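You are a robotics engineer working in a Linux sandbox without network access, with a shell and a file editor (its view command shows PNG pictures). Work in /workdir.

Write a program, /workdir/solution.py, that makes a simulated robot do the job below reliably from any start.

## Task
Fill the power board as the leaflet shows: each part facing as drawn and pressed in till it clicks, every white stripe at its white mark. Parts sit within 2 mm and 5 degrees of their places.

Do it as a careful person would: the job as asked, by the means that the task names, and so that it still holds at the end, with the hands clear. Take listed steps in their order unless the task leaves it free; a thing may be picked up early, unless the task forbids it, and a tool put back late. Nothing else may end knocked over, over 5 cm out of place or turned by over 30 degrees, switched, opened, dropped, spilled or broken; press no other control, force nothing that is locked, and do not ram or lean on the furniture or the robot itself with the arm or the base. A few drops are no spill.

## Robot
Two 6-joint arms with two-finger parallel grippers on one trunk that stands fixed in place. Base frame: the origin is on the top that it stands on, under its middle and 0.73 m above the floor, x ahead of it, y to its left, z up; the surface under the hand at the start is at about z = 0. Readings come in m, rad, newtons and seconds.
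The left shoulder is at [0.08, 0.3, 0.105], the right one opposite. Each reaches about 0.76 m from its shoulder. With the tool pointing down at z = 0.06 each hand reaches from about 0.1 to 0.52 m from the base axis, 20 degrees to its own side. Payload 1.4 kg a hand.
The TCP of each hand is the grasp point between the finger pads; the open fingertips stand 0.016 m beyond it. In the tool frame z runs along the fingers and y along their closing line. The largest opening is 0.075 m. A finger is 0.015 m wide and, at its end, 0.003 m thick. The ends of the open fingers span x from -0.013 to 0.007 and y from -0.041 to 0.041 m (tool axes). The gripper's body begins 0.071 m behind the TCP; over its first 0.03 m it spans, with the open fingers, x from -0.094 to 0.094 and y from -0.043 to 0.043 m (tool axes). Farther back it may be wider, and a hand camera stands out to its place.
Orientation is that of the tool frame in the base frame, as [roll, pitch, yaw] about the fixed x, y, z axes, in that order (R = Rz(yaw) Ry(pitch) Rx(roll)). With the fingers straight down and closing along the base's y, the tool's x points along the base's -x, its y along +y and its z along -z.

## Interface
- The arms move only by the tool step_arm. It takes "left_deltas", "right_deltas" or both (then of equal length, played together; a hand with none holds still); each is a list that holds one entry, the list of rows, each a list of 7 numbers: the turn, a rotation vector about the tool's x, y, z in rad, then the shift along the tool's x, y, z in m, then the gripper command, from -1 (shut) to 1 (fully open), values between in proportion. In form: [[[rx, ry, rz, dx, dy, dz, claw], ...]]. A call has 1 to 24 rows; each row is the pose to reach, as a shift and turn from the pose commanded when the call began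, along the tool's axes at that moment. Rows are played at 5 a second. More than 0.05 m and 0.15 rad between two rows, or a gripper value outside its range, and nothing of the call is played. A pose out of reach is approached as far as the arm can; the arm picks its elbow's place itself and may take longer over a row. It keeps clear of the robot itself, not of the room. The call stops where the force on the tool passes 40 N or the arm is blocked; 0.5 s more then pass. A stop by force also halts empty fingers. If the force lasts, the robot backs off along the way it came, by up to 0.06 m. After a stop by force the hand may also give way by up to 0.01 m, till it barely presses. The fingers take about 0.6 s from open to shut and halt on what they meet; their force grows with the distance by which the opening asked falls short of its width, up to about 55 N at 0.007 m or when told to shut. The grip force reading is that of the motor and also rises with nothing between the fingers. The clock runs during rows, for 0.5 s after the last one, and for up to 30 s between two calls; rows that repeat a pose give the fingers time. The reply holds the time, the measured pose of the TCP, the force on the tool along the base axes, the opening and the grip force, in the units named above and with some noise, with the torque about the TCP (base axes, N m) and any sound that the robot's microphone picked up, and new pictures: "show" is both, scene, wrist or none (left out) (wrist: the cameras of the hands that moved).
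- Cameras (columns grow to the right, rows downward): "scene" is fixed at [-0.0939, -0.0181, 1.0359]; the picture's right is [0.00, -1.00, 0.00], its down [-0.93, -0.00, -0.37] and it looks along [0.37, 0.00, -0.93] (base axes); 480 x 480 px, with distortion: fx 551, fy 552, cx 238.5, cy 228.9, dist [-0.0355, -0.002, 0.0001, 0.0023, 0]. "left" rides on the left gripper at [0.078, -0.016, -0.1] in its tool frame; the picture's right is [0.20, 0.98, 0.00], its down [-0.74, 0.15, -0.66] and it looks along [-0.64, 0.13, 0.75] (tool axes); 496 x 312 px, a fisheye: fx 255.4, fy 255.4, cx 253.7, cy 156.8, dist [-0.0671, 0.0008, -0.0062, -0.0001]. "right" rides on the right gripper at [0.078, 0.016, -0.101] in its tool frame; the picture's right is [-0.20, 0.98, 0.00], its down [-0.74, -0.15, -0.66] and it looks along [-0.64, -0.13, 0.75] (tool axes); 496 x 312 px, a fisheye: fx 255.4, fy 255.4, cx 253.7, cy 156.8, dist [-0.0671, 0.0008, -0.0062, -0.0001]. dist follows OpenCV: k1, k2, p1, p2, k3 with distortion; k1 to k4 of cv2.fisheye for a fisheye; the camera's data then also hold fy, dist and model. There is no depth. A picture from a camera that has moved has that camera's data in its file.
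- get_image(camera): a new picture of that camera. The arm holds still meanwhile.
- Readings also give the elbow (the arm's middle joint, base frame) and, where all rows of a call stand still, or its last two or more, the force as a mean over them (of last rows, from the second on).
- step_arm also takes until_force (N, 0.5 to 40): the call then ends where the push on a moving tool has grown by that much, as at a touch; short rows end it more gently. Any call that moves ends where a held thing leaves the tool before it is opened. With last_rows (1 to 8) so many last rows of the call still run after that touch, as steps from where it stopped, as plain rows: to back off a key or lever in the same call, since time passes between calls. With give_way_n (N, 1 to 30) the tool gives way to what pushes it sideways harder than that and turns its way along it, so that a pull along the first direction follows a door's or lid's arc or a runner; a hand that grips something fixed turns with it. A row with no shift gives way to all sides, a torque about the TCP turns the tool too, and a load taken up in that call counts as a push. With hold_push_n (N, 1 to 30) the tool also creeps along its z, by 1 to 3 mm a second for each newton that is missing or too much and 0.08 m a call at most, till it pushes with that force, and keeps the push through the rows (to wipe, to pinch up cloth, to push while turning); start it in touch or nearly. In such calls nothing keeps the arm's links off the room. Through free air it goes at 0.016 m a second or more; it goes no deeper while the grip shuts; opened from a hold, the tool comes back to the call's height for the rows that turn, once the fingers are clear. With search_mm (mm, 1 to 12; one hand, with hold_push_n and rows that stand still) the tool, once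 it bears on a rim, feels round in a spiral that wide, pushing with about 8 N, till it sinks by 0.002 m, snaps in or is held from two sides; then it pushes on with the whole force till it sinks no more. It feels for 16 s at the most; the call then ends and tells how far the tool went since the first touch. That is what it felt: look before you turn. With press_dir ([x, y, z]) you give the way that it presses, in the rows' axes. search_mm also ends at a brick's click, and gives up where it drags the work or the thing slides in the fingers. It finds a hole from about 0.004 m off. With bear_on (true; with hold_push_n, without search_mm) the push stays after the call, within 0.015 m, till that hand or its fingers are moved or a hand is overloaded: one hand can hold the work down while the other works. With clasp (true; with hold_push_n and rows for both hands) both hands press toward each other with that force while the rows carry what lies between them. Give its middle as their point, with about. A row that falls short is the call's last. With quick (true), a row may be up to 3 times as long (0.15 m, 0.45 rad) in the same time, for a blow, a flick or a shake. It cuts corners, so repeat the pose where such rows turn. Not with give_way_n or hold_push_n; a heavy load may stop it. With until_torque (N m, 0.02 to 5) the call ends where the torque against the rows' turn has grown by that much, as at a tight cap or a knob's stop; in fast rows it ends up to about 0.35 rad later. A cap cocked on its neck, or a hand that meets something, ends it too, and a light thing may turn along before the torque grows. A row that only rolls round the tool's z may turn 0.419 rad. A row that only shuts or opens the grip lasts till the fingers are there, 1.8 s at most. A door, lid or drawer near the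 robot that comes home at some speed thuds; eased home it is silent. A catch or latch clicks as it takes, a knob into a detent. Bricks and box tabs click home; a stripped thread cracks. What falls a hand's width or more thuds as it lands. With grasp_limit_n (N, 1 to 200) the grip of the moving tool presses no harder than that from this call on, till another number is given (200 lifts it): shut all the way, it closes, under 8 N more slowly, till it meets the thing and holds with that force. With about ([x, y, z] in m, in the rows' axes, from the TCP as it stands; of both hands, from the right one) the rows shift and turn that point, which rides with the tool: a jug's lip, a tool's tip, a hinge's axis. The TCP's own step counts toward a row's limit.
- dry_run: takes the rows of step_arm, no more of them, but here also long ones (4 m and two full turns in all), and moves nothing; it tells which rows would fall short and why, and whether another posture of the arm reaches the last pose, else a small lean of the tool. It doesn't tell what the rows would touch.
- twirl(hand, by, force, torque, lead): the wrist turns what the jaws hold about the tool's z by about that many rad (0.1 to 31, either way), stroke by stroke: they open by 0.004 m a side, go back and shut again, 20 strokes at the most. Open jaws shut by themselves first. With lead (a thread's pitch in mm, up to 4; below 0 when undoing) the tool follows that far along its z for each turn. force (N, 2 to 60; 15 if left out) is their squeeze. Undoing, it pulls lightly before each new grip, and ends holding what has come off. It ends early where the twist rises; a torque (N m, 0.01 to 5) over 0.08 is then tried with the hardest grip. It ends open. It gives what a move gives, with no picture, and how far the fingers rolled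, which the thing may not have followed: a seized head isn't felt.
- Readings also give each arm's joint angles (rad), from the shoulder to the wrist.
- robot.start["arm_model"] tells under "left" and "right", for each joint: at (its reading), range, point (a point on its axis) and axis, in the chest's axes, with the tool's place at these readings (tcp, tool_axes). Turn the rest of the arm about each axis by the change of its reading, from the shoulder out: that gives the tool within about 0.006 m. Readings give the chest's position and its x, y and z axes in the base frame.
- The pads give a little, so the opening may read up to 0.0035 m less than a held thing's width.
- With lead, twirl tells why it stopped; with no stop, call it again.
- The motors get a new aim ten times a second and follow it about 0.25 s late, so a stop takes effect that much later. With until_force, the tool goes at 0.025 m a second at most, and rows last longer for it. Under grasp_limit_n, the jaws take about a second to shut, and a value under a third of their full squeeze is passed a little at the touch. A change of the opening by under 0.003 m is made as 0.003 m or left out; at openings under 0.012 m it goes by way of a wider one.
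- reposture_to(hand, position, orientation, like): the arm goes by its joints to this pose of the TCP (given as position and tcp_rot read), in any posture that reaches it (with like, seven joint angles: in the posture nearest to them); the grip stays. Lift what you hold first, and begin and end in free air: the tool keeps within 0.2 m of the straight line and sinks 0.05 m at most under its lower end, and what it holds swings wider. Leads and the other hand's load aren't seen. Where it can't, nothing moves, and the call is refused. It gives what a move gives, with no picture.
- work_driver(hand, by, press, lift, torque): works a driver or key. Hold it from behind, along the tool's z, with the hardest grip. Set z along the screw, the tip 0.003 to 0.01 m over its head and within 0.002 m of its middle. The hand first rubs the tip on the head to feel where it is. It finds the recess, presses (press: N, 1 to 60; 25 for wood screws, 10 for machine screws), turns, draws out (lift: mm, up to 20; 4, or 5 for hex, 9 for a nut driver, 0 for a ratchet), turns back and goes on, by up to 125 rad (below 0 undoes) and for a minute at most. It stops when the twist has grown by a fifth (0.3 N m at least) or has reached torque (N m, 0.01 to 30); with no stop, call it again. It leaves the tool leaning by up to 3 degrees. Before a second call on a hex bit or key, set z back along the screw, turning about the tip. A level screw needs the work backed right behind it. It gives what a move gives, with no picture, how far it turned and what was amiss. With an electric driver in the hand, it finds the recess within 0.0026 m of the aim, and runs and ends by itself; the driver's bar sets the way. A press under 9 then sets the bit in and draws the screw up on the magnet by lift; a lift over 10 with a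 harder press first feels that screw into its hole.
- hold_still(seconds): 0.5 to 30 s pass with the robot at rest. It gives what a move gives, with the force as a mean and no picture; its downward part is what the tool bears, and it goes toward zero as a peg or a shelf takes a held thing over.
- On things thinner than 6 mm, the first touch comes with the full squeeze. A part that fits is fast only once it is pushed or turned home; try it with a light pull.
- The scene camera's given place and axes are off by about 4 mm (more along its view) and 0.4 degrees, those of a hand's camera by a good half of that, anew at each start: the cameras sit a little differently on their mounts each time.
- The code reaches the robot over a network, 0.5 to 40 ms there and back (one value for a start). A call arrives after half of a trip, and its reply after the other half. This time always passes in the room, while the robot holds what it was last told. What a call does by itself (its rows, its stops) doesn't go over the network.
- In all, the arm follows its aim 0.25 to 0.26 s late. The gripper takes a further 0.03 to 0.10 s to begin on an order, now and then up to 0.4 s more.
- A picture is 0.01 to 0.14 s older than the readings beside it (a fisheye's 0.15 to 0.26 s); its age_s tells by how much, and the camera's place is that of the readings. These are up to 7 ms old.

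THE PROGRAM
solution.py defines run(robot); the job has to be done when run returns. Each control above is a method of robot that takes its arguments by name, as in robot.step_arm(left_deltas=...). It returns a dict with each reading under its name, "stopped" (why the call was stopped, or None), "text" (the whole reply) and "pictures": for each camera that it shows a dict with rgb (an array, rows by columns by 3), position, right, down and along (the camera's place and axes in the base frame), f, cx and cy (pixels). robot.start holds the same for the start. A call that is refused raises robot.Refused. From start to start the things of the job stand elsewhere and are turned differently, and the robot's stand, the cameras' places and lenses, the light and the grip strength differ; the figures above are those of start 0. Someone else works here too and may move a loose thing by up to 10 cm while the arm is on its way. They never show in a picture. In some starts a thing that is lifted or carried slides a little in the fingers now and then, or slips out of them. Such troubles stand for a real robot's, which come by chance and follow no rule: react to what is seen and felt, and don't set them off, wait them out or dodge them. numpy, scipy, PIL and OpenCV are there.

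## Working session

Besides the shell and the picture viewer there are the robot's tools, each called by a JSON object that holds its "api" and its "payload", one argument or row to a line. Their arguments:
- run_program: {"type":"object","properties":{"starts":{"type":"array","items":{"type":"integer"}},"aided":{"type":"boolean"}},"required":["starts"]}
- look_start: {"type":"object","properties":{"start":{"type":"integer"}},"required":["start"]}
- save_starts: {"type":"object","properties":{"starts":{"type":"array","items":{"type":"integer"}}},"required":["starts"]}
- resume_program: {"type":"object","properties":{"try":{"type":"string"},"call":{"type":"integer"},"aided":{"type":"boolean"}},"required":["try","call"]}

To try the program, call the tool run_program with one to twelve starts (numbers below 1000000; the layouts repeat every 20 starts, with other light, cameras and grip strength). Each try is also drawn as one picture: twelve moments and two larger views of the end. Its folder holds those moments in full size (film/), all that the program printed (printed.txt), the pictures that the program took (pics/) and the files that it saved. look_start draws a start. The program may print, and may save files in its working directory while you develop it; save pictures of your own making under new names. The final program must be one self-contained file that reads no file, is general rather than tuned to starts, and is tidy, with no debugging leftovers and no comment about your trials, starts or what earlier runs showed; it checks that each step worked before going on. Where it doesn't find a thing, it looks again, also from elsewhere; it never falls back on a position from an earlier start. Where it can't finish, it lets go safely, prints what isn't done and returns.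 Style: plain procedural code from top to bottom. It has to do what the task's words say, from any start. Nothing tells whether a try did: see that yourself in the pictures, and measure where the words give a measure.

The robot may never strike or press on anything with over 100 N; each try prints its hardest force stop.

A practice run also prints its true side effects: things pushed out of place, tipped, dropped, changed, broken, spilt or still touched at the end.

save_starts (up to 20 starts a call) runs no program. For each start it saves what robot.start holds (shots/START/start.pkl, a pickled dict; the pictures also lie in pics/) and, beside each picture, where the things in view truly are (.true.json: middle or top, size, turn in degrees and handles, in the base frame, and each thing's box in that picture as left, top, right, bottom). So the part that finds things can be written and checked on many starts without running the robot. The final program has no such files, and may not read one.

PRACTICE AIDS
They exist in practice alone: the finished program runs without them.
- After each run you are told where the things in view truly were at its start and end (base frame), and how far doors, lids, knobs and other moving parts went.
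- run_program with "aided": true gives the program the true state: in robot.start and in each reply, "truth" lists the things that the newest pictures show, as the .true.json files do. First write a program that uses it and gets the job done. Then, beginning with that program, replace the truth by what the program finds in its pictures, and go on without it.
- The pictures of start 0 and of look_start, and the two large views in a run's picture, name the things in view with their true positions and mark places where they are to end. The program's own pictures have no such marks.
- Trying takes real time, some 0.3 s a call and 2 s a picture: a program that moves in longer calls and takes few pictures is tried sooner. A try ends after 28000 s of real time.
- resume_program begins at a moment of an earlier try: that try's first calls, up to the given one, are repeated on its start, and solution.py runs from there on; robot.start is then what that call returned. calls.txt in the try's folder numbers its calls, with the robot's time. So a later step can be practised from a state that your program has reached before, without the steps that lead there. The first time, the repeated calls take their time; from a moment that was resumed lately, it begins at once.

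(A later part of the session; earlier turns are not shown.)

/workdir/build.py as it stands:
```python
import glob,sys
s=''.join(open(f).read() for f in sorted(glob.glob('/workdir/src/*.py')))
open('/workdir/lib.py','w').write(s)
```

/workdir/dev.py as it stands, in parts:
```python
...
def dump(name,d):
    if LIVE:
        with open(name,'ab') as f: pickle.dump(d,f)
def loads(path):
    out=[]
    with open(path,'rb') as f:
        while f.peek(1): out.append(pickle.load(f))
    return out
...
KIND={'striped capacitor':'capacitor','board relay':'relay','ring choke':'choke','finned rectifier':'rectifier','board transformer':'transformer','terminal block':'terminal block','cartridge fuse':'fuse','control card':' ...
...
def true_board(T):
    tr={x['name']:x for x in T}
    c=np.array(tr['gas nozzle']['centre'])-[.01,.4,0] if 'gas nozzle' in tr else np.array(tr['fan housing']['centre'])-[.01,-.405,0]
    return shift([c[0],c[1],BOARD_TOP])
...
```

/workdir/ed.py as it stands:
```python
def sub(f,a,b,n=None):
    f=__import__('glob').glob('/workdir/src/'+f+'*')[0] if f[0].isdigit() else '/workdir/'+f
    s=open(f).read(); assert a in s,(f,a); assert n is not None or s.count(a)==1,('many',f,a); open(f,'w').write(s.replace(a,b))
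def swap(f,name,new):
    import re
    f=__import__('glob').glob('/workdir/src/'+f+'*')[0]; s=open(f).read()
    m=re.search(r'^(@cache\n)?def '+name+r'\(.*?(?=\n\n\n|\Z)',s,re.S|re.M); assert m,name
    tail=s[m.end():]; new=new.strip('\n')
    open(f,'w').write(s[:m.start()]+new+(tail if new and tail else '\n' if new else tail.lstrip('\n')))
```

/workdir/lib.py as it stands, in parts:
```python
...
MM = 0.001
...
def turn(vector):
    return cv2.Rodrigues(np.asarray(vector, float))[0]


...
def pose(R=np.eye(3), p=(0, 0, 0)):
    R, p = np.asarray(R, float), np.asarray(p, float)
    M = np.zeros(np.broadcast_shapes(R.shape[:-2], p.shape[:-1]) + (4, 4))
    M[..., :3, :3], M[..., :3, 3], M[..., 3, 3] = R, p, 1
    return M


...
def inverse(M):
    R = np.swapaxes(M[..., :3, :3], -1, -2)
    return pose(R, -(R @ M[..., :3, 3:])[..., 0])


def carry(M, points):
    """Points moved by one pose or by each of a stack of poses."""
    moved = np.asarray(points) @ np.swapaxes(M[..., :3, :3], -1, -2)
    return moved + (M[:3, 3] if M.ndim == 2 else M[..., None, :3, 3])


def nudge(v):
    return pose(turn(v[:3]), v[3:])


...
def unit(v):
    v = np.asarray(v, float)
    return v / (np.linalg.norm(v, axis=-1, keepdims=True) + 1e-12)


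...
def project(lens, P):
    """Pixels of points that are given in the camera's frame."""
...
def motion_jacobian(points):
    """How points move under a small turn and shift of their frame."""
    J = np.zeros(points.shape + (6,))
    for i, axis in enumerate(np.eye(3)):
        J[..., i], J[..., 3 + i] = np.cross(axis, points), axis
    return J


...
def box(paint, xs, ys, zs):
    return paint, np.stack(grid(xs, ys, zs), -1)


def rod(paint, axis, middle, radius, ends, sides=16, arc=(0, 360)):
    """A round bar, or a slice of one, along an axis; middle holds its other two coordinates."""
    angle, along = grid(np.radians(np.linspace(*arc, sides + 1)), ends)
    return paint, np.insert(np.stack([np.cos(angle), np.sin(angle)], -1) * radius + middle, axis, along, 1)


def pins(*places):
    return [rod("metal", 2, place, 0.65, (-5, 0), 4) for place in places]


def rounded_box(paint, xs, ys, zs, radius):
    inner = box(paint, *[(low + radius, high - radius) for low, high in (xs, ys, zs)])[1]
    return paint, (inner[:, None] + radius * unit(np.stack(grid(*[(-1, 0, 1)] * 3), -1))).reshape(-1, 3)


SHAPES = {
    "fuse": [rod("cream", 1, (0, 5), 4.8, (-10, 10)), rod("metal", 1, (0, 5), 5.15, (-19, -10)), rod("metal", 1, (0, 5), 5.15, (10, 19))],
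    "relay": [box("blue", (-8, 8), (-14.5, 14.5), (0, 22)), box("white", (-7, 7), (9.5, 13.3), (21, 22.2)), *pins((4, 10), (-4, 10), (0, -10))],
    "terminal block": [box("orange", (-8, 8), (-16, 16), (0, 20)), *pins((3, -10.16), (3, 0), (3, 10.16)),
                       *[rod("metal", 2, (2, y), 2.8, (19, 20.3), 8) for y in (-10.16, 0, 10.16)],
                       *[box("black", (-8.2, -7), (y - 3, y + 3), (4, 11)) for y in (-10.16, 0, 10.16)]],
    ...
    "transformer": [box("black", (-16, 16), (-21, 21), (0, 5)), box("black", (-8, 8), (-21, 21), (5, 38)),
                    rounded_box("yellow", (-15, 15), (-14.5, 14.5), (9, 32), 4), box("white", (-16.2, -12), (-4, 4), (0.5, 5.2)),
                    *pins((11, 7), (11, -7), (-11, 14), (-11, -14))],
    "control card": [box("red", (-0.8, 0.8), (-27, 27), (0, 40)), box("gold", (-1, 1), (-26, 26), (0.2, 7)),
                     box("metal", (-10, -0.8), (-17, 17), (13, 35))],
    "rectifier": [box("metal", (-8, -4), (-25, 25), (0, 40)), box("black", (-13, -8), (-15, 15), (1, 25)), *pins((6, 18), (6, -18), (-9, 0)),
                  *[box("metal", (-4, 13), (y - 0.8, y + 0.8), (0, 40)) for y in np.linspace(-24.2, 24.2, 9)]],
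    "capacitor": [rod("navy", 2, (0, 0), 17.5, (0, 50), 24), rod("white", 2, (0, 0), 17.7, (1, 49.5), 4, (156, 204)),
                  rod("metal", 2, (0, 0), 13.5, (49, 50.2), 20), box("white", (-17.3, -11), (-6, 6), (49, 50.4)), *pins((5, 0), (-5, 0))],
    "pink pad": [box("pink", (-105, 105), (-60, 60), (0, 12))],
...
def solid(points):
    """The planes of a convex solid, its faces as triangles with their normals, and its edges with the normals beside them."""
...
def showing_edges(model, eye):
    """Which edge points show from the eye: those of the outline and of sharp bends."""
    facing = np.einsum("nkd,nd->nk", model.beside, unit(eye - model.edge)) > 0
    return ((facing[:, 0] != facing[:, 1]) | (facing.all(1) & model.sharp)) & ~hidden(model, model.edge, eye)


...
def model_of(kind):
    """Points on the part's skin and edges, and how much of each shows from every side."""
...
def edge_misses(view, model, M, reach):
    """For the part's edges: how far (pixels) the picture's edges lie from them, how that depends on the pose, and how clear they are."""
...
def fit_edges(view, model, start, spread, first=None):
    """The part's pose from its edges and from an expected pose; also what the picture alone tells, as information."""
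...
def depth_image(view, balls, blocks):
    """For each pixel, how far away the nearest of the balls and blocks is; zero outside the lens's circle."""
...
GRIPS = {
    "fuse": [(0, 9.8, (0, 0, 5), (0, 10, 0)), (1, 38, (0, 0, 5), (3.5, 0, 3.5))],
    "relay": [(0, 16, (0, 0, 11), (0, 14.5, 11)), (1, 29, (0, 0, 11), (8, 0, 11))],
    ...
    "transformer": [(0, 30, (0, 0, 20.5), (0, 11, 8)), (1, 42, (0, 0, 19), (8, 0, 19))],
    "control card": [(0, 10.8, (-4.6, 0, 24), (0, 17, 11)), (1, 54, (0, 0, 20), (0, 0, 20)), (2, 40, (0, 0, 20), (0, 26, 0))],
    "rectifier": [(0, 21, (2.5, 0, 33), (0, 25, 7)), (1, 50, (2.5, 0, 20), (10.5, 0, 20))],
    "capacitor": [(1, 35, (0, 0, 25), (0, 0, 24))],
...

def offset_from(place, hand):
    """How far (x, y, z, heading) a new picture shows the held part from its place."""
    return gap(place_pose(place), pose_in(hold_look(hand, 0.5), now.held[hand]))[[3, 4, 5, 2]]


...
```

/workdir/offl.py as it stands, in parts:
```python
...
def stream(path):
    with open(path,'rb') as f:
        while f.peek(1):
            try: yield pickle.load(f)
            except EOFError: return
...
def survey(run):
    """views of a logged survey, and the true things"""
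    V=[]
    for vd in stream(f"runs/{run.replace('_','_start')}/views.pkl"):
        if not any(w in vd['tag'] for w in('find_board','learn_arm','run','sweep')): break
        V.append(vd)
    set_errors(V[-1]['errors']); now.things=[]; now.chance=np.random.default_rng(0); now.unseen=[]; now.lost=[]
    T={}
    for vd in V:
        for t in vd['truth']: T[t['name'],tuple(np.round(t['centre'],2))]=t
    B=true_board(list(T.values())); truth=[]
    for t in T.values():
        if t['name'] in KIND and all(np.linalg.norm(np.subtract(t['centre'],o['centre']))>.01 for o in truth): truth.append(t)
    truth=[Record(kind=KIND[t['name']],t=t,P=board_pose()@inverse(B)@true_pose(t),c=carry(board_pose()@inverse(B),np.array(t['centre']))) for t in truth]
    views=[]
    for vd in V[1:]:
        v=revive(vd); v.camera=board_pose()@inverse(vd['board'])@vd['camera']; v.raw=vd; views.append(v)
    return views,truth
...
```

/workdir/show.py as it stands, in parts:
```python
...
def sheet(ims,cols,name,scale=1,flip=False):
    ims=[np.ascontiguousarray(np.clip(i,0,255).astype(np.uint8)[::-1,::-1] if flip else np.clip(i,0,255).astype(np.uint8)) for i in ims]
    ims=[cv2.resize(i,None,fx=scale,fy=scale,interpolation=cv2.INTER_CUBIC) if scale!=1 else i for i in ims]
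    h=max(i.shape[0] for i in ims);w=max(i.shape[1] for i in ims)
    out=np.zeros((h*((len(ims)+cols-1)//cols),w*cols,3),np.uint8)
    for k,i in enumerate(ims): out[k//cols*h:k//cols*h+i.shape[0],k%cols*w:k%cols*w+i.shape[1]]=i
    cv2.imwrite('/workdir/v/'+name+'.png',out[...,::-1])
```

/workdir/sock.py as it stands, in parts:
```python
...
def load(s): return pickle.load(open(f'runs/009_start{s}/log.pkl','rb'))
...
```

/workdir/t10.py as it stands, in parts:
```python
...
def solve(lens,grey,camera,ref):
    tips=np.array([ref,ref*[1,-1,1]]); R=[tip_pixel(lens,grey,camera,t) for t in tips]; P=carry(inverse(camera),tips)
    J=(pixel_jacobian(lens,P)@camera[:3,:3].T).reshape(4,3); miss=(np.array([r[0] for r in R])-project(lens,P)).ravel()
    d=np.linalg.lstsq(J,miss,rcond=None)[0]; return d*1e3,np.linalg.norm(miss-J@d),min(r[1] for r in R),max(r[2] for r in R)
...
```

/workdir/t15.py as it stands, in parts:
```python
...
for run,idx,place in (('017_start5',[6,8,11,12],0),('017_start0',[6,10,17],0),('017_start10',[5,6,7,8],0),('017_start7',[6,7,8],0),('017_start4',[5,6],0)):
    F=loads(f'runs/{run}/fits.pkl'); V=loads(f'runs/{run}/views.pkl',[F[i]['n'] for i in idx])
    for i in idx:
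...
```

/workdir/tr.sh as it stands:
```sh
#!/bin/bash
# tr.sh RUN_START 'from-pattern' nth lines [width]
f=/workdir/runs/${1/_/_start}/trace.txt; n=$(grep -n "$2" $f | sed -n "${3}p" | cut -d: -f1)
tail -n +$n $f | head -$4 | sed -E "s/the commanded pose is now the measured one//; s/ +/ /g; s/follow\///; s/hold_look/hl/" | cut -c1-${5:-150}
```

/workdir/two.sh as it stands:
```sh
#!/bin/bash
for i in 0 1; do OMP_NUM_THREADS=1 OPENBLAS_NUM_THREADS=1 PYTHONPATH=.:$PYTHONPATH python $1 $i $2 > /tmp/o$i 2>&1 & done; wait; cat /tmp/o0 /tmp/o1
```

View /workdir/v/a.png

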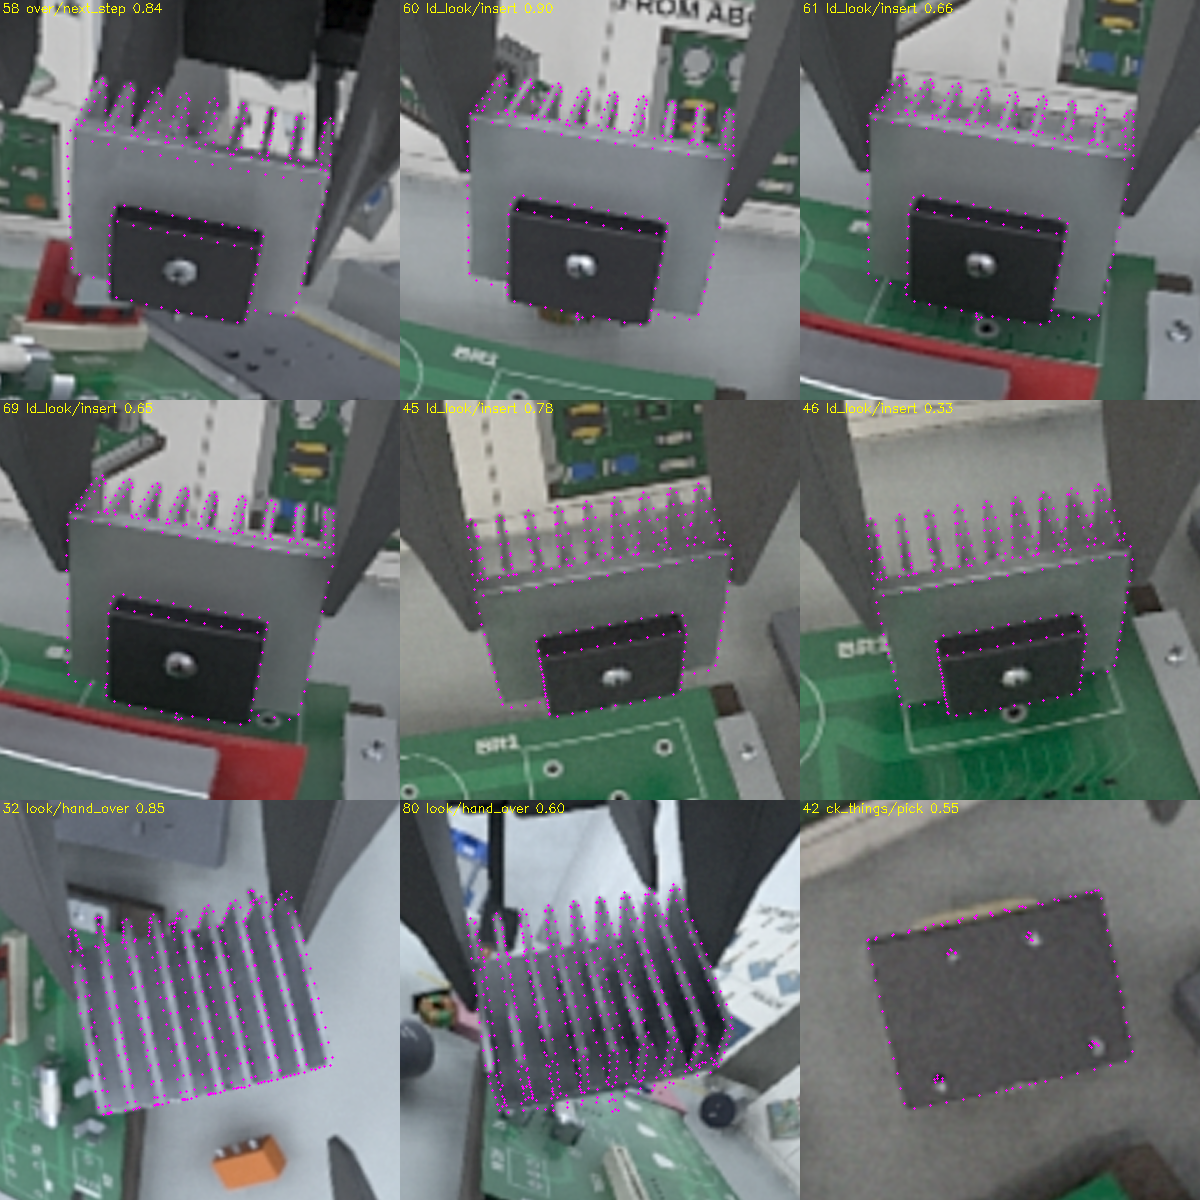

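```bash
cd /workdir && cat > mfit.py <<'EOF'
# fit model dimensions to logged views with truth
from offl import *
import lib,glob,sys,fv,show
def edge_model(kind,shape):
    planes,edge=[],[]
    for paint,points in shape:
        faces,tri,normals,edges=solid(points*MM); planes.append(faces)
        for a,b,one,other in edges:
            n=int(np.linalg.norm(b-a)/.002+.7)
            edge+=[[*a+(b-a)*(i+.5)/n,*unit(b-a),*one,*other] for i in range(n)]
    edge=np.array(edge); c=np.concatenate([p for _,p in shape])*MM
    return Record(kind=kind,corners=c,middle=(c.min(0)+c.max(0))/2,planes=np.concatenate(planes),starts=np.cumsum([0]+[len(p) for p in planes[:-1]]),edge=edge[:,:3],along=edge[:,3:6],beside=edge[:,6:12].reshape(-1,2,3),sharp=(edge[:,6:9]*edge[:,9:12]).sum(1)<.5)
def gather(kind,runs,per=3,tags=('insert','offset_from')):
    out=[]
    for d in runs:
        F=[f for f in loads(d+'/fits.pkl') if f['kind']==kind]; want={f['n']:f for f in F}; got=[]; T={}
        for n,vd in enumerate(stream(d+'/views.pkl')):
            T.update({t['name']:t for t in vd['truth']})
            if n in want and any(t in vd['tag'] for t in tags) and vd['marks']>=20: got.append((vd,want[n]))
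        B=true_board(list(T.values()))
        for vd,f in got[:per]:
            c=carry(f['P'],model_of(kind).middle); ts=[t for t in vd['truth'] if KIND.get(t['name'])==kind]
            if not ts: continue
            t=min(ts,key=lambda t:np.linalg.norm(t['centre']-c))
            v=Record(lens=vd['lens'],rgb=vd['rgb'].astype(np.float32),camera=vd['camera'],raw=vd); v.depth=depth_image(v,vd['balls'],[])
            out.append(Record(v=v,P=f['P'],t=t,c=carry(vd['board']@inverse(B),np.array(t['centre'])),name=d.split('/')[1].replace('start','')))
    return out
def draw(o,m,size=400):
    v=o.v; C=inverse(v.camera); px=project(v.lens,carry(C@o.P,m.corners)); c=(px.min(0)+px.max(0))/2; h=np.ptp(px,axis=0).max()/2*1.25
    k=size/(2*h); M=np.array([[-k,0,k*(c[0]+h)],[0,-k,k*(c[1]+h)]]); im=(255*(cv2.warpAffine(v.rgb,M,(size,size),flags=cv2.INTER_CUBIC).clip(0,255)/255)**.75).astype(np.uint8)
    for q in project(v.lens,carry(C@o.P,m.edge[showing_edges(m,inverse(C@o.P)[:3,3])]))@M[:,:2].T+M[:,2]: cv2.circle(im,np.round(q).clip(-9,999).astype(int),1,(255,0,255),-1)
    return im
def fit(kind,make,p,obs,rounds=(3,3,2,2,1.5,1.5),sd=2.):
    p=np.array(p,float); p0=p.copy()
    for reach in rounds:
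        m=edge_model(kind,make(*p)); D=[]
        for i in range(len(p)):
            q=p.copy(); q[i]+=1e-3; m2=edge_model(kind,make(*q)); k=np.linalg.norm(m.edge[:,None]-m2.edge,axis=2)+1e-4*np.linalg.norm(m.beside.sum(1)[:,None]-m2.beside.sum(1),axis=2); d=(m2.edge[k.argmin(1)]-m.edge)/1e-3; D.append(d*(abs(d).max(1,keepdims=True)<.0025))
        D=np.stack(D,-1); A=np.eye(len(p))/sd**2; b=(p0-p)/sd**2; keep=[]; res=[]
        for o in obs:
            M=inverse(o.v.camera)@o.P; miss,J,clear=edge_misses(o.v,m,M,reach); sh=showing_edges(m,inverse(M)[:3,3])
            Jp=np.einsum('ni,nij->nj',J[:,3:],D[sh]); w=clear/(1+(miss/(.45*reach))**2)**2/.8**2
            Jc=o.P[:3,:3]@motion_jacobian(m.middle); e=o.c-carry(o.P,m.middle)
            H=J.T*w@J+Jc.T@Jc/.0005**2+np.diag([100]*3+[1]*3); g=J.T*w@miss+Jc.T@e/.0005**2; C=J.T*w@Jp
            A+=Jp.T*w@Jp-C.T@np.linalg.solve(H,C); b+=Jp.T*w@miss-C.T@np.linalg.solve(H,g); keep.append((H,g,C)); res.append(np.sqrt((w*miss**2).sum()/w.sum()))
        dp=np.linalg.solve(A,b); p+=dp
        for o,(H,g,C) in zip(obs,keep): o.P=o.P@nudge(np.linalg.solve(H,g-C@dp))
        print(reach,p.round(1),np.mean(res).round(2))
    print('sd',np.sqrt(np.diag(np.linalg.inv(A))).round(2))
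    return p,edge_model(kind,make(*p))
def free_errors(m,obs,S):
    E=[]
    for o in obs:
        P=fit_edges(o.v,m,o.P,S)[0]; E.append(np.r_[(o.c-carry(P,m.middle))*1000,np.degrees(np.arccos(P[2,2]))-o.t['tilt']])
    print('free fit errors mean',np.mean(E,0).round(1),'sd',np.std(E,0).round(1))
EOF
cat > /tmp/m1.py <<'EOF'
from mfit import *
kind='control card'; obs=gather(kind,sorted(glob.glob('runs/019_*'))); print(len(obs),obs[0].t)
pcb=lambda W,H:[box('red',(-.8,.8),(-W,W),(0,H))]
m=model_of(kind)
for o in obs:
    R=o.P[:3,:3]; cam=o.v.camera
    best=None
    for a in (1,-1):
        R=turn(np.radians(o.t['yaw']+90)*Z)@turn(a*np.radians(o.t['tilt'])*Y); P=pose(R,o.c-R@m.middle)
        e=edge_model(kind,pcb(27,40)); miss,J,clear=edge_misses(o.v,e,inverse(cam)@P,3); s=(clear/(1+miss**2)).sum()
        if best is None or s>best[0]: best=s,P
    o.P=best[1]
show.sheet([draw(o,edge_model(kind,SHAPES[kind])) for o in obs[::3][:6]],3,'a')
pickle.dump(obs,open('/tmp/obs.pkl','wb'))
EOF
PYTHONPATH=.:$PYTHONPATH python /tmp/m1.py
```

```text
15 {'name': 'control card', 'centre': [0.334, -0.066, 0.112], 'size': [0.054, 0.011, 0.04], 'yaw': -89.0, 'tilt': 1, 'foot_top_z': [0.091, 0.132]}
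```

View /workdir/v/a.png

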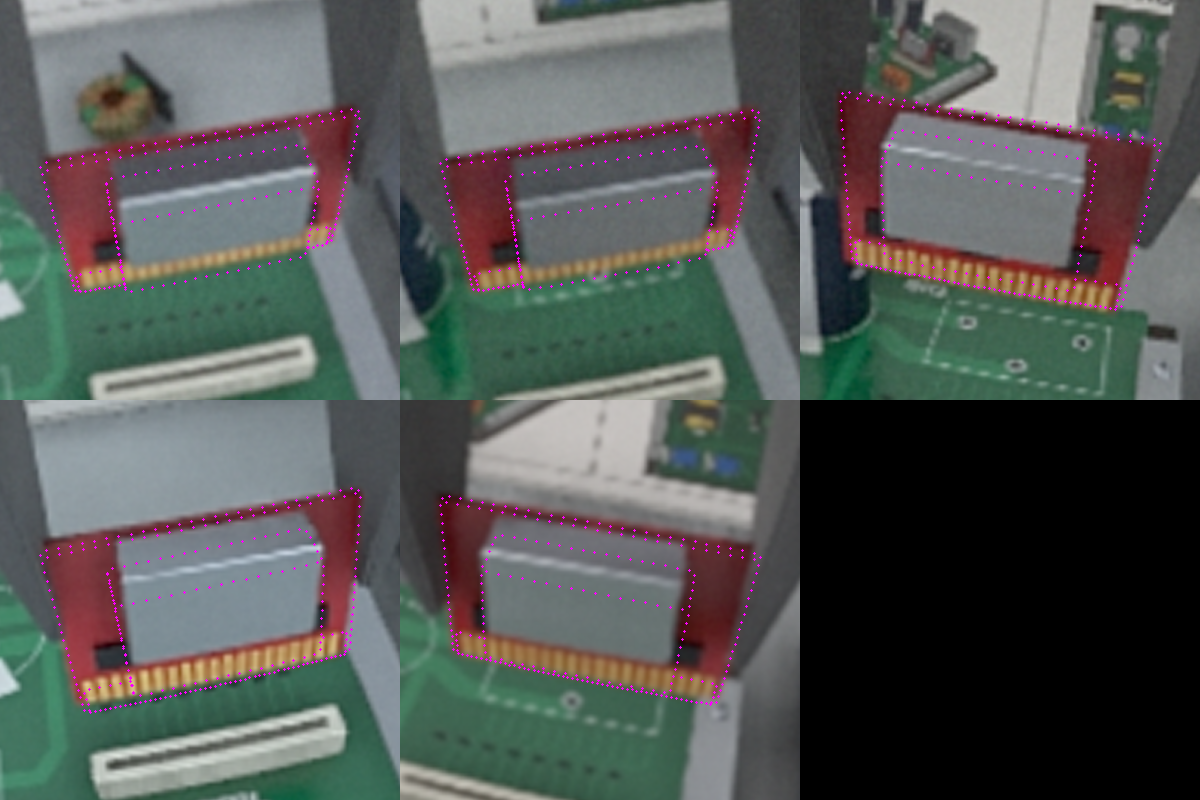

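```bash
cd /workdir && cat > /tmp/m2.py <<'EOF'
from mfit import *
kind='control card'; obs=pickle.load(open('/tmp/obs.pkl','rb'))
make=lambda d,w,z0,z1,g,gw:[box('red',(-.8,.8),(-27,27),(0,40)),box('gold',(-1,1),(-gw,gw),(.2,g)),box('metal',(-d,-.8),(-w,w),(z0,z1))]
p,m=fit(kind,make,[10,16,18,38,7,26],obs)
free_errors(m,obs,np.diag([.05]*3+[.003]*3)**2)
show.sheet([draw(o,m) for o in obs[::3][:6]],3,'a')
EOF
PYTHONPATH=.:$PYTHONPATH python /tmp/m2.py
```

```text
3 [10.3 16.  18.3 38.5  7.  26. ] 0.76
3 [10.7 15.9 18.6 39.   7.  26.1] 0.61
2 [10.9 15.9 18.7 39.1  7.  26. ] 0.42
2 [11.  15.9 18.7 39.1  7.  26. ] 0.39
1.5 [11.1 15.9 18.6 39.   6.9 25.9] 0.31
1.5 [11.1 15.9 18.6 39.   6.9 25.8] 0.3
sd [0.06 0.03 0.1  0.06 0.07 0.11]
free fit errors mean [-0.1 -0.2  0.1 -0.2] sd [0.6 0.4 0.4 1.8]
```

View /workdir/v/a.png

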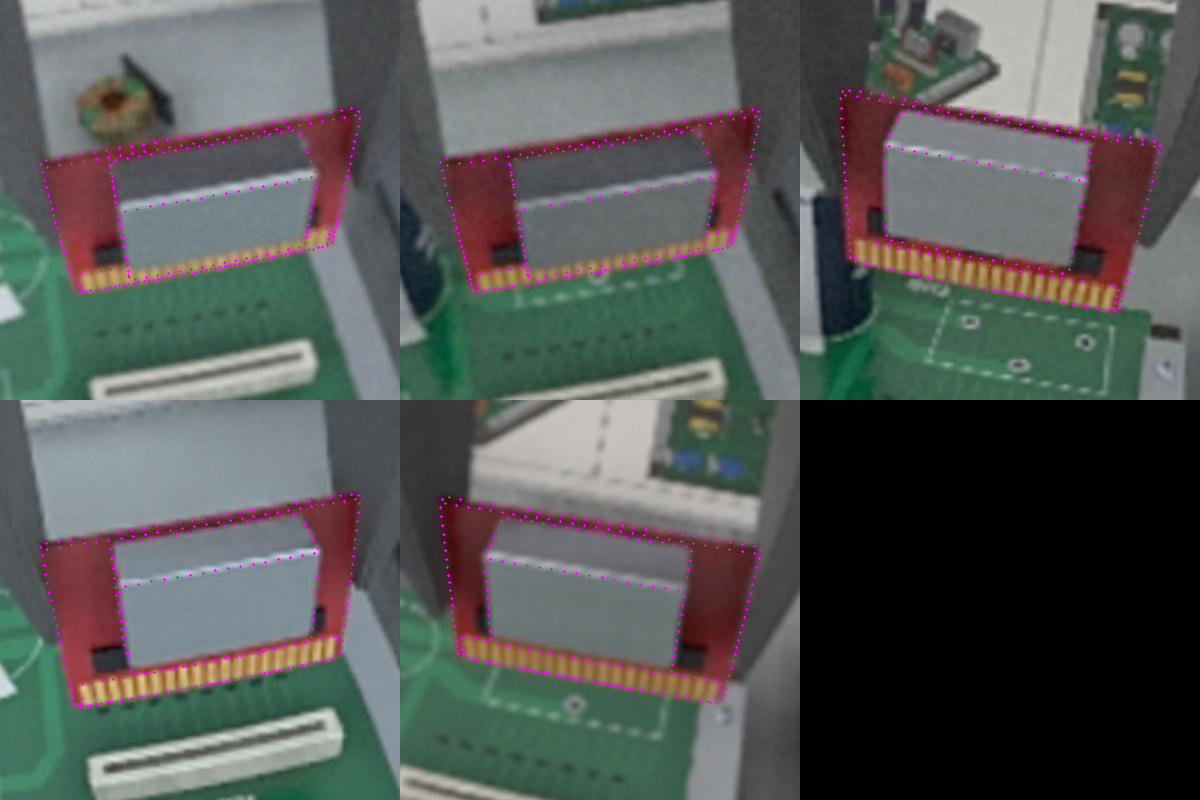

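```bash
cd /workdir && cat > /tmp/m3.py <<'EOF'
from mfit import *
runs=sorted(glob.glob('runs/019_*')+glob.glob('runs/017_*'))
K={'relay':(lambda a,b,h,sx,s0,s1:[box("blue",(-a,a),(-b,b),(0,h)),box("white",(-sx,sx),(s0,s1),(21,h+.2)),*pins((4,10),(-4,10),(0,-10))],[8,14.5,22,7,9.5,13.3]),
'terminal block':(lambda a,b,h,sx,r,p,w,z0,z1:[box("orange",(-a,a),(-b,b),(0,h)),*pins((3,-10.16),(3,0),(3,10.16)),*[rod("metal",2,(sx,y),r,(19,h+.3),8) for y in(-p,0,p)],*[box("black",(-a-.2,-7),(y-w,y+w),(z0,z1)) for y in(-p,0,p)]],[8,16,20,2,2.8,10.16,3,4,11]),
'choke':(lambda a,b,h,c,r,w,r2:[box("black",(-a,a),(-b,b),(0,h)),rod("winding",0,(0,c),r,(-w,w),20),rod("black",0,(0,c),r2,(-w-.1,w+.1),8),*pins((0,9),(0,-9))],[9,16,3,18.3,14.6,6,5]),
'transformer':(lambda a,b,h,c,H,ya,yb,z0,z1:[box("black",(-a,a),(-b,b),(0,h)),box("black",(-c,c),(-b,b),(h,H)),rounded_box("yellow",(-ya,ya),(-yb,yb),(z0,z1),4),box("white",(-a-.2,-12),(-4,4),(0.5,h+.2)),*pins((11,7),(11,-7),(-11,14),(-11,-14))],[16,21,5,8,38,15,14.5,9,32]),
'rectifier':(lambda x0,x1,x2,x3,w,H,bw,z0,z1:[box("metal",(x1,x2),(-w,w),(0,H)),box("black",(x0,x1),(-bw,bw),(z0,z1)),*pins((6,18),(6,-18),(-9,0)),*[box("metal",(x2,x3),(y-.8,y+.8),(0,H)) for y in np.linspace(.8-w,w-.8,9)]],[-13,-8,-4,13,25,40,15,1,25]),
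'capacitor':(lambda r,H,a,r2,x1,w:[rod("navy",2,(0,0),r,(0,H),24),rod("white",2,(0,0),r+.2,(1,H-.5),4,(180-a,180+a)),rod("metal",2,(0,0),r2,(49,H+.2),20),box("white",(-r+.2,x1),(-w,w),(49,H+.4)),*pins((5,0),(-5,0))],[17.5,50,24,13.5,-11,6]),
'fuse':(lambda r,R,a,b:[rod("cream",1,(0,5),r,(-a,a)),rod("metal",1,(0,5),R,(-b,-a)),rod("metal",1,(0,5),R,(a,b))],[4.8,5.15,10,19])}
ims=[]
for kind in list(K)[int(sys.argv[1])::2]:
    obs=gather(kind,runs,4,('insert',)); obs=[o for o in obs if np.linalg.norm(o.c-carry(o.P,model_of(kind).middle))<.005]
    print(kind,len(obs),obs[0].t['size'],K[kind][1]); S=np.diag([.05]*3+[.003]*3)**2
    free_errors(edge_model(kind,K[kind][0](*K[kind][1])),obs,S)
    import io,contextlib; f=io.StringIO()
    with contextlib.redirect_stdout(f): p,m=fit(kind,*K[kind],obs,sd=1)
    print(*f.getvalue().split('\n')[-3:-1],sep='\n'); free_errors(m,obs,S)
    ims+=[draw(o,m,300) for o in obs[::max(len(obs)//2,1)][:2]]
pickle.dump(ims,open(f'/tmp/ims{sys.argv[1]}.pkl','wb'))
EOF
./two.sh /tmp/m3.py;  python -c "
import pickle,show
show.sheet(sum([pickle.load(open(f'/tmp/ims{i}.pkl','rb')) for i in (0,1)],[]),4,'a')"
```

```text
relay 14 [0.029, 0.016, 0.027] [8, 14.5, 22, 7, 9.5, 13.3]
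free fit errors mean [ -0.2  -0.4   1.4 -26.8] sd [ 1.1  1.3  2.  60.1]
1.5 [ 7.8 14.5 21.4  6.6  9.5 13.9] 0.3
sd [0.03 0.09 0.18 0.11 0.12 0.13]
free fit errors mean [  0.1   0.4   0.2 -24.7] sd [ 0.7  0.6  1.3 60.6]
choke 4 [0.032, 0.018, 0.038] [9, 16, 3, 18.3, 14.6, 6, 5]
free fit errors mean [-0.3  0.8  1.9  1.2] sd [0.7 1.4 2.1 4.1]
1.5 [ 8.9 15.7  0.5 18.  14.5  6.   4.9] 0.33
sd [0.08 0.37 0.31 0.47 0.13 0.07 0.99]
free fit errors mean [ 0.   0.4 -0.1  0.6] sd [0.6 0.2 1.5 3.5]
rectifier 13 [0.05, 0.026, 0.045] [-13, -8, -4, 13, 25, 40, 15, 1, 25]
free fit errors mean [-0.2  0.  -0.3 -0.3] sd [0.4 0.2 0.9 1. ]
1.5 [-9.1 -4.3 -0.1 15.6 25.  40.  14.9 -0.7 23.8] 0.28
sd [0.17 0.16 0.17 0.21 0.04 0.12 0.03 0.14 0.12]
free fit errors mean [-0.5  0.1 -0.5  0.3] sd [0.4 0.2 0.3 0.8]
fuse 45 [0.038, 0.01, 0.01] [4.8, 5.15, 10, 19]
free fit errors mean [-0.2 -0.2 -0.8 -5.6] sd [0.5 0.9 0.9 5.1]
1.5 [ 5.2  5.2 10.1 19. ] 0.28
sd [0.02 0.02 0.03 0.05]
free fit errors mean [-0.4 -0.1 -0.4 -2.7] sd [0.4 0.5 0.5 5.9]
terminal block 7 [0.032, 0.016, 0.025] [8, 16, 20, 2, 2.8, 10.16, 3, 4, 11]
free fit errors mean [-0.1  0.5 -0.3 23.9] sd [ 0.4  0.9  1.4 59.6]
1.5 [ 8.2 15.1 21.7  2.   2.9 10.1  3.4  4.1 11.3] 0.3
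sd [0.04 0.16 0.4  0.11 0.05 0.14 0.79 0.95 0.93]
free fit errors mean [-0.1  0.3 -0.3 25.4] sd [ 0.4  0.8  0.5 59.1]
transformer 6 [0.042, 0.032, 0.043] [16, 21, 5, 8, 38, 15, 14.5, 9, 32]
free fit errors mean [ 0.3 -0.6  1.   0.1] sd [0.3 1.6 0.5 0.7]
1.5 [15.8 20.4  4.4  8.  38.1 15.1 14.   9.8 31. ] 0.32
sd [0.06 0.13 0.15 0.03 0.25 0.07 0.19 0.37 0.29]
free fit errors mean [ 0.3 -0.4 -0.3  0.2] sd [0.4 0.3 0.4 0.6]
capacitor 19 [0.035, 0.035, 0.055] [17.5, 50, 24, 13.5, -11, 6]
free fit errors mean [-0.9  0.1  0.4 -0.1] sd [0.7 0.8 1.4 0.8]
1.5 [ 17.3  50.3  23.3  13.9 -11.4   6.5] 0.32
sd [0.03 0.07 0.08 0.03 0.06 0.04]
free fit errors mean [-0.4 -0.1 -0.4 -0. ] sd [0.4 0.5 1.1 0.6]
```

View /workdir/v/a.png

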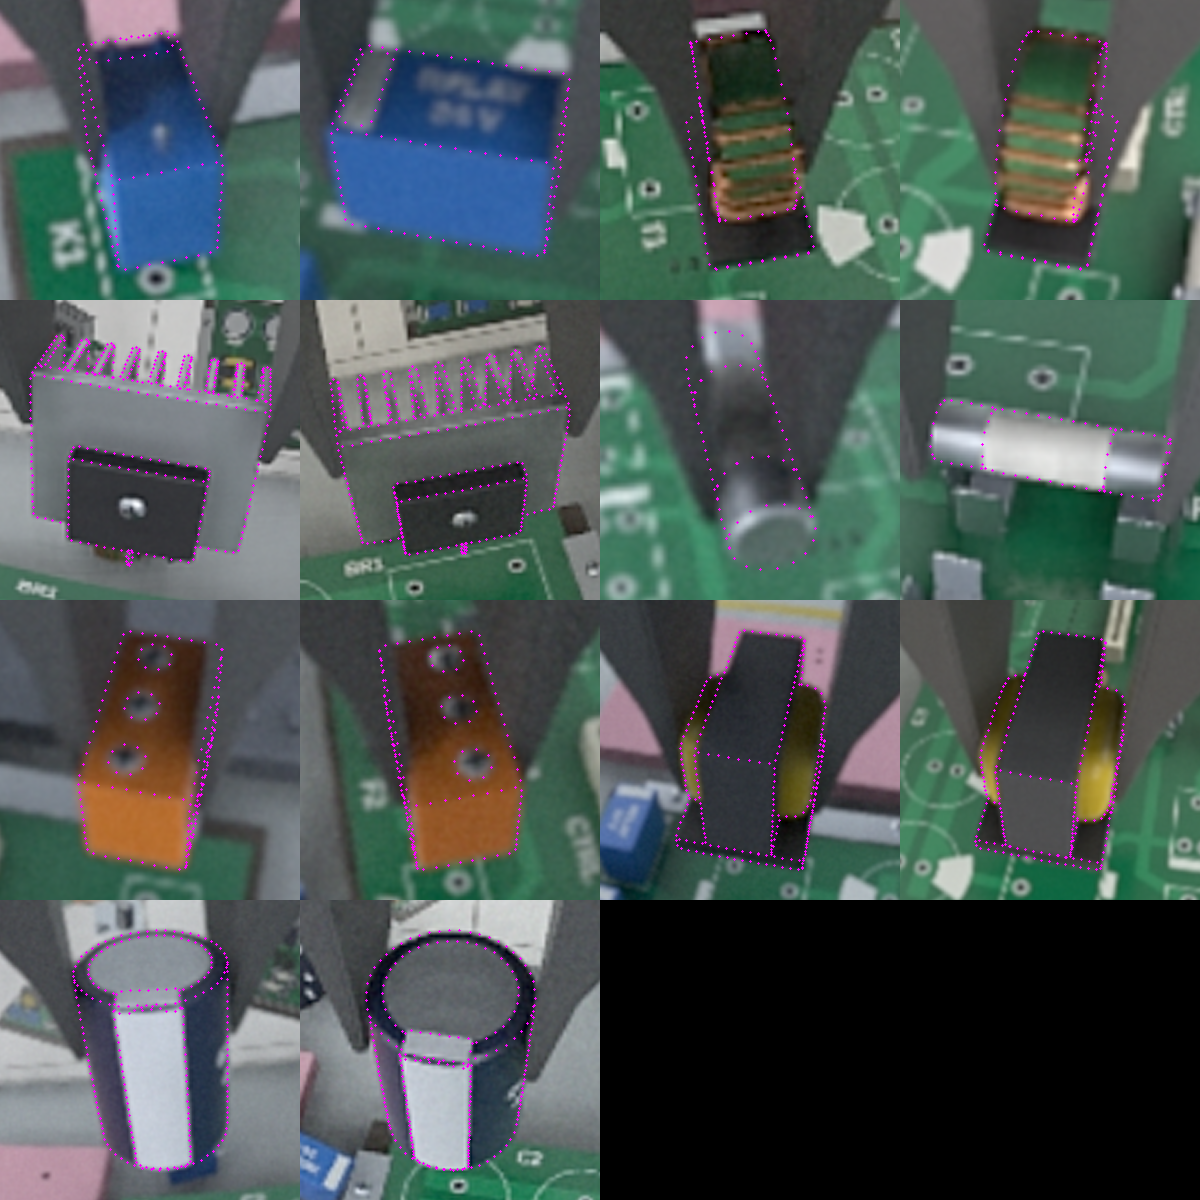

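```bash
cd /workdir && cat > /tmp/e4.py <<'EOF'
from ed import *
sub('05','rod("cream", 1, (0, 5), 4.8, (-10, 10))','rod("cream", 1, (0, 5), 5.05, (-10, 10))')
sub('05','box("white", (-7, 7), (9.5, 13.3), (21, 22.2))','box("white", (-6.8, 6.8), (9.5, 13.8), (21, 22.2))')
sub('05','(-15, 15), (-14.5, 14.5), (9, 32), 4)','(-15, 15), (-14.2, 14.2), (9.5, 31.5), 4)')
sub('05','box("metal", (-10, -0.8), (-17, 17), (13, 35))','box("metal", (-10.8, -0.8), (-16, 16), (18.8, 39))')
sub('05','''[box("metal", (-8, -4), (-25, 25), (0, 40)), box("black", (-13, -8), (-15, 15), (1, 25)), *pins((6, 18), (6, -18), (-9, 0)),
                  *[box("metal", (-4, 13),''','''[box("metal", (-6, -2), (-25, 25), (0, 40)), box("black", (-11, -6), (-15, 15), (0, 24)), *pins((6, 18), (6, -18), (-9, 0)),
                  *[box("metal", (-2, 14),''')
sub('05','''rod("navy", 2, (0, 0), 17.5, (0, 50), 24), rod("white", 2, (0, 0), 17.7, (1, 49.5), 4, (156, 204)),
                  rod("metal", 2, (0, 0), 13.5, (49, 50.2), 20), box("white", (-17.3, -11), (-6, 6), (49, 50.4))''','''rod("navy", 2, (0, 0), 17.4, (0, 50), 24), rod("white", 2, (0, 0), 17.55, (1, 49.5), 4, (156.7, 203.3)),
                  rod("metal", 2, (0, 0), 13.9, (49, 50.3), 20), box("white", (-17.1, -11.4), (-6.5, 6.5), (49, 50.6))''')
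sub('50','(0, 10.8, (-4.6, 0, 24), (0, 17, 11))','(0, 11.6, (-5, 0, 29), (0, 16, 10))')
sub('50','[(0, 21, (2.5, 0, 33), (0, 25, 7)), (1, 50, (2.5, 0, 20), (10.5, 0, 20))]','[(0, 20, (4, 0, 32), (0, 25, 8)), (1, 50, (4, 0, 20), (10, 0, 20))]')
sub('50','(0, 9.8, (0, 0, 5)','(0, 10.2, (0, 0, 5)')
EOF
PYTHONPATH=. python /tmp/e4.py && python build.py; ./tr.sh 019_27 '^FILL 4' 1 140 150 | grep -v '^ [0-9]' | grep -v -e view -e settle | head -48; python fv.py 019_27 26-40
```

```text
FILL 4 terminal block
EXAMINE terminal block 281.4 [464,-394,9]
=> E1.0 [464,-393,9] [ 0. -7. -3.3 -7. ]
 fit#25 examine
 way left 0 None
 way right 385 6.5 over w32 hold5.3 take w16 hold5.3
PICK right terminal block 289.7
 fit#26 termi s0.75 t[0.4,-0.5,1.2] d[-0.3,-0.4,-1.7] [0.0,-7.0,-6.6,-7.0] true[0,0,1]y-51t90
 fit#27 termi s0.91 t[0.1,-0.3,-0.1] d[1.2,0.6,-1.2] [0.0,-7.0,-7.0,-7.0] true[-2,-1,2]y-51t90
 fit#28 termi s0.87 t[-0.6,3.0,-0.1] d[0.0,0.1,-0.4] [0.0,-7.0,-7.0,-7.0] true[-2,-1,1]y-51t90
=> Pr
 way right 1 6.5 over w31 hold5.0 take w16 hold5.3
HAND_OVER right terminal block 304.5
 fit#29 termi s0.56 t[-0.6,-0.6,0.0] d[0.2,-0.0,-0.0] [0.0,-7.0,-7.0,-7.0] true[0,0,3]y-138t47
 fit#30 termi s0.51 t[0.4,-2.7,0.7] d[-1.2,-5.7,1.3] [0.0,-7.0,-4.62,-5.67] true[1,6,1]y-138t47
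 fit#31 termi s0.20 t[0.8,-0.4,2.8] d[5.0,-2.0,0.1] [0.0,-4.94,-0.89,-2.42] true[-5,2,3]y-138t47
 fit#32 termi s0.15 t[7.7,-0.5,0.6] d[-3.6,-1.0,2.0] [0.0,-3.83,-0.2,-1.33] true[-2,2,2]y-137t46
=> Hr
 way left 1 2.7 direct w15 hold5.0
INSERT left terminal block 325.2
 fit#33 termi s0.22 t[-178.7,-0.6,-1.4] d[-0.2,0.2,3.9] [0.0,-1.56,-0.97,-4.07] true[0,1,-2]y-91t8
=> Il?
 way left 1 6.7 over w15 hold5.0 take w32 hold5.4
HAND_OVER left terminal block 330.3
 fit#34 termi s0.40 t[4.1,-0.3,0.0] d[-0.6,-1.5,0.2] [0.0,-2.36,-2.45,-5.0] true[1,1,1]y-15t90
 fit#35 termi s0.79 t[175.2,3.7,-1.6] d[1.2,-4.6,0.1] [0.0,-3.41,-3.29,-4.42] true[-1,5,0]y-15t90
=> Hl?
 way left 1 3.6 direct w15 hold5.0
INSERT left terminal block 342.2
 fit#36 termi s0.26 t[2.8,-0.5,-0.0] d[0.3,-0.8,-0.8] [0.0,-4.09,-4.57,-5.3] true[0,2,5]y-90t13
 fit#37 termi s-0.00 t[2.8,-0.4,0.9] d[-0.5,-0.2,0.2] true[0,2,5]y-89t16
 aim [0.0,0.0,0.0,-0.2]
 fit#38 termi s0.03 t[4.1,-0.4,0.9] d[-0.3,0.0,-2.0] true[1,3,7]y-90t16
 landed [-0.5,0.8,-0.6,13.3] tilt [79,-3]
 fit#39 termi s0.05 t[1.7,0.3,-0.4] d[0.1,0.4,-0.4] true[2,0,11]y-90t16
 pressed [-1.5,3.7,-7.5,10.8] tilt [102,3]
 aim [0.1,-0.4,0.2,-4.9]
 fit#40 termi s-0.05 t[6.0,-0.8,0.5] d[0.5,0.8,-3.8] true[0,2,11]y-91t20
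 landed [-2.9,4.6,-3.8,-16.1] tilt [127,9]
 aim [0.2,-0.4,0.0,-0.6]
 fit#41 termi s-0.06 t[3.4,0.2,1.0] d[0.9,-0.3,-0.3] true[-1,4,11]y-91t26
 landed [-0.8,1.9,-3.5,3.2] tilt [86,21]
 fit#42 termi s0.15 t[2.0,0.3,0.4] d[0.2,0.0,0.6] true[1,1,15]y-91t26
 pressed [-3.4,4.4,-7.8,0.8] tilt [107,33]
 aim [0.1,-0.5,-0.3,2.6]
 fit#43 termi s-0.02 t[0.4,0.8,1.5] d[0.4,-0.0,0.1] true[-1,4,10]y-92t30
 landed [-5.3,1.0,-2.8,-7.1] tilt [31,28]
 aim [0.2,-0.5,-0.4,0.9]
```

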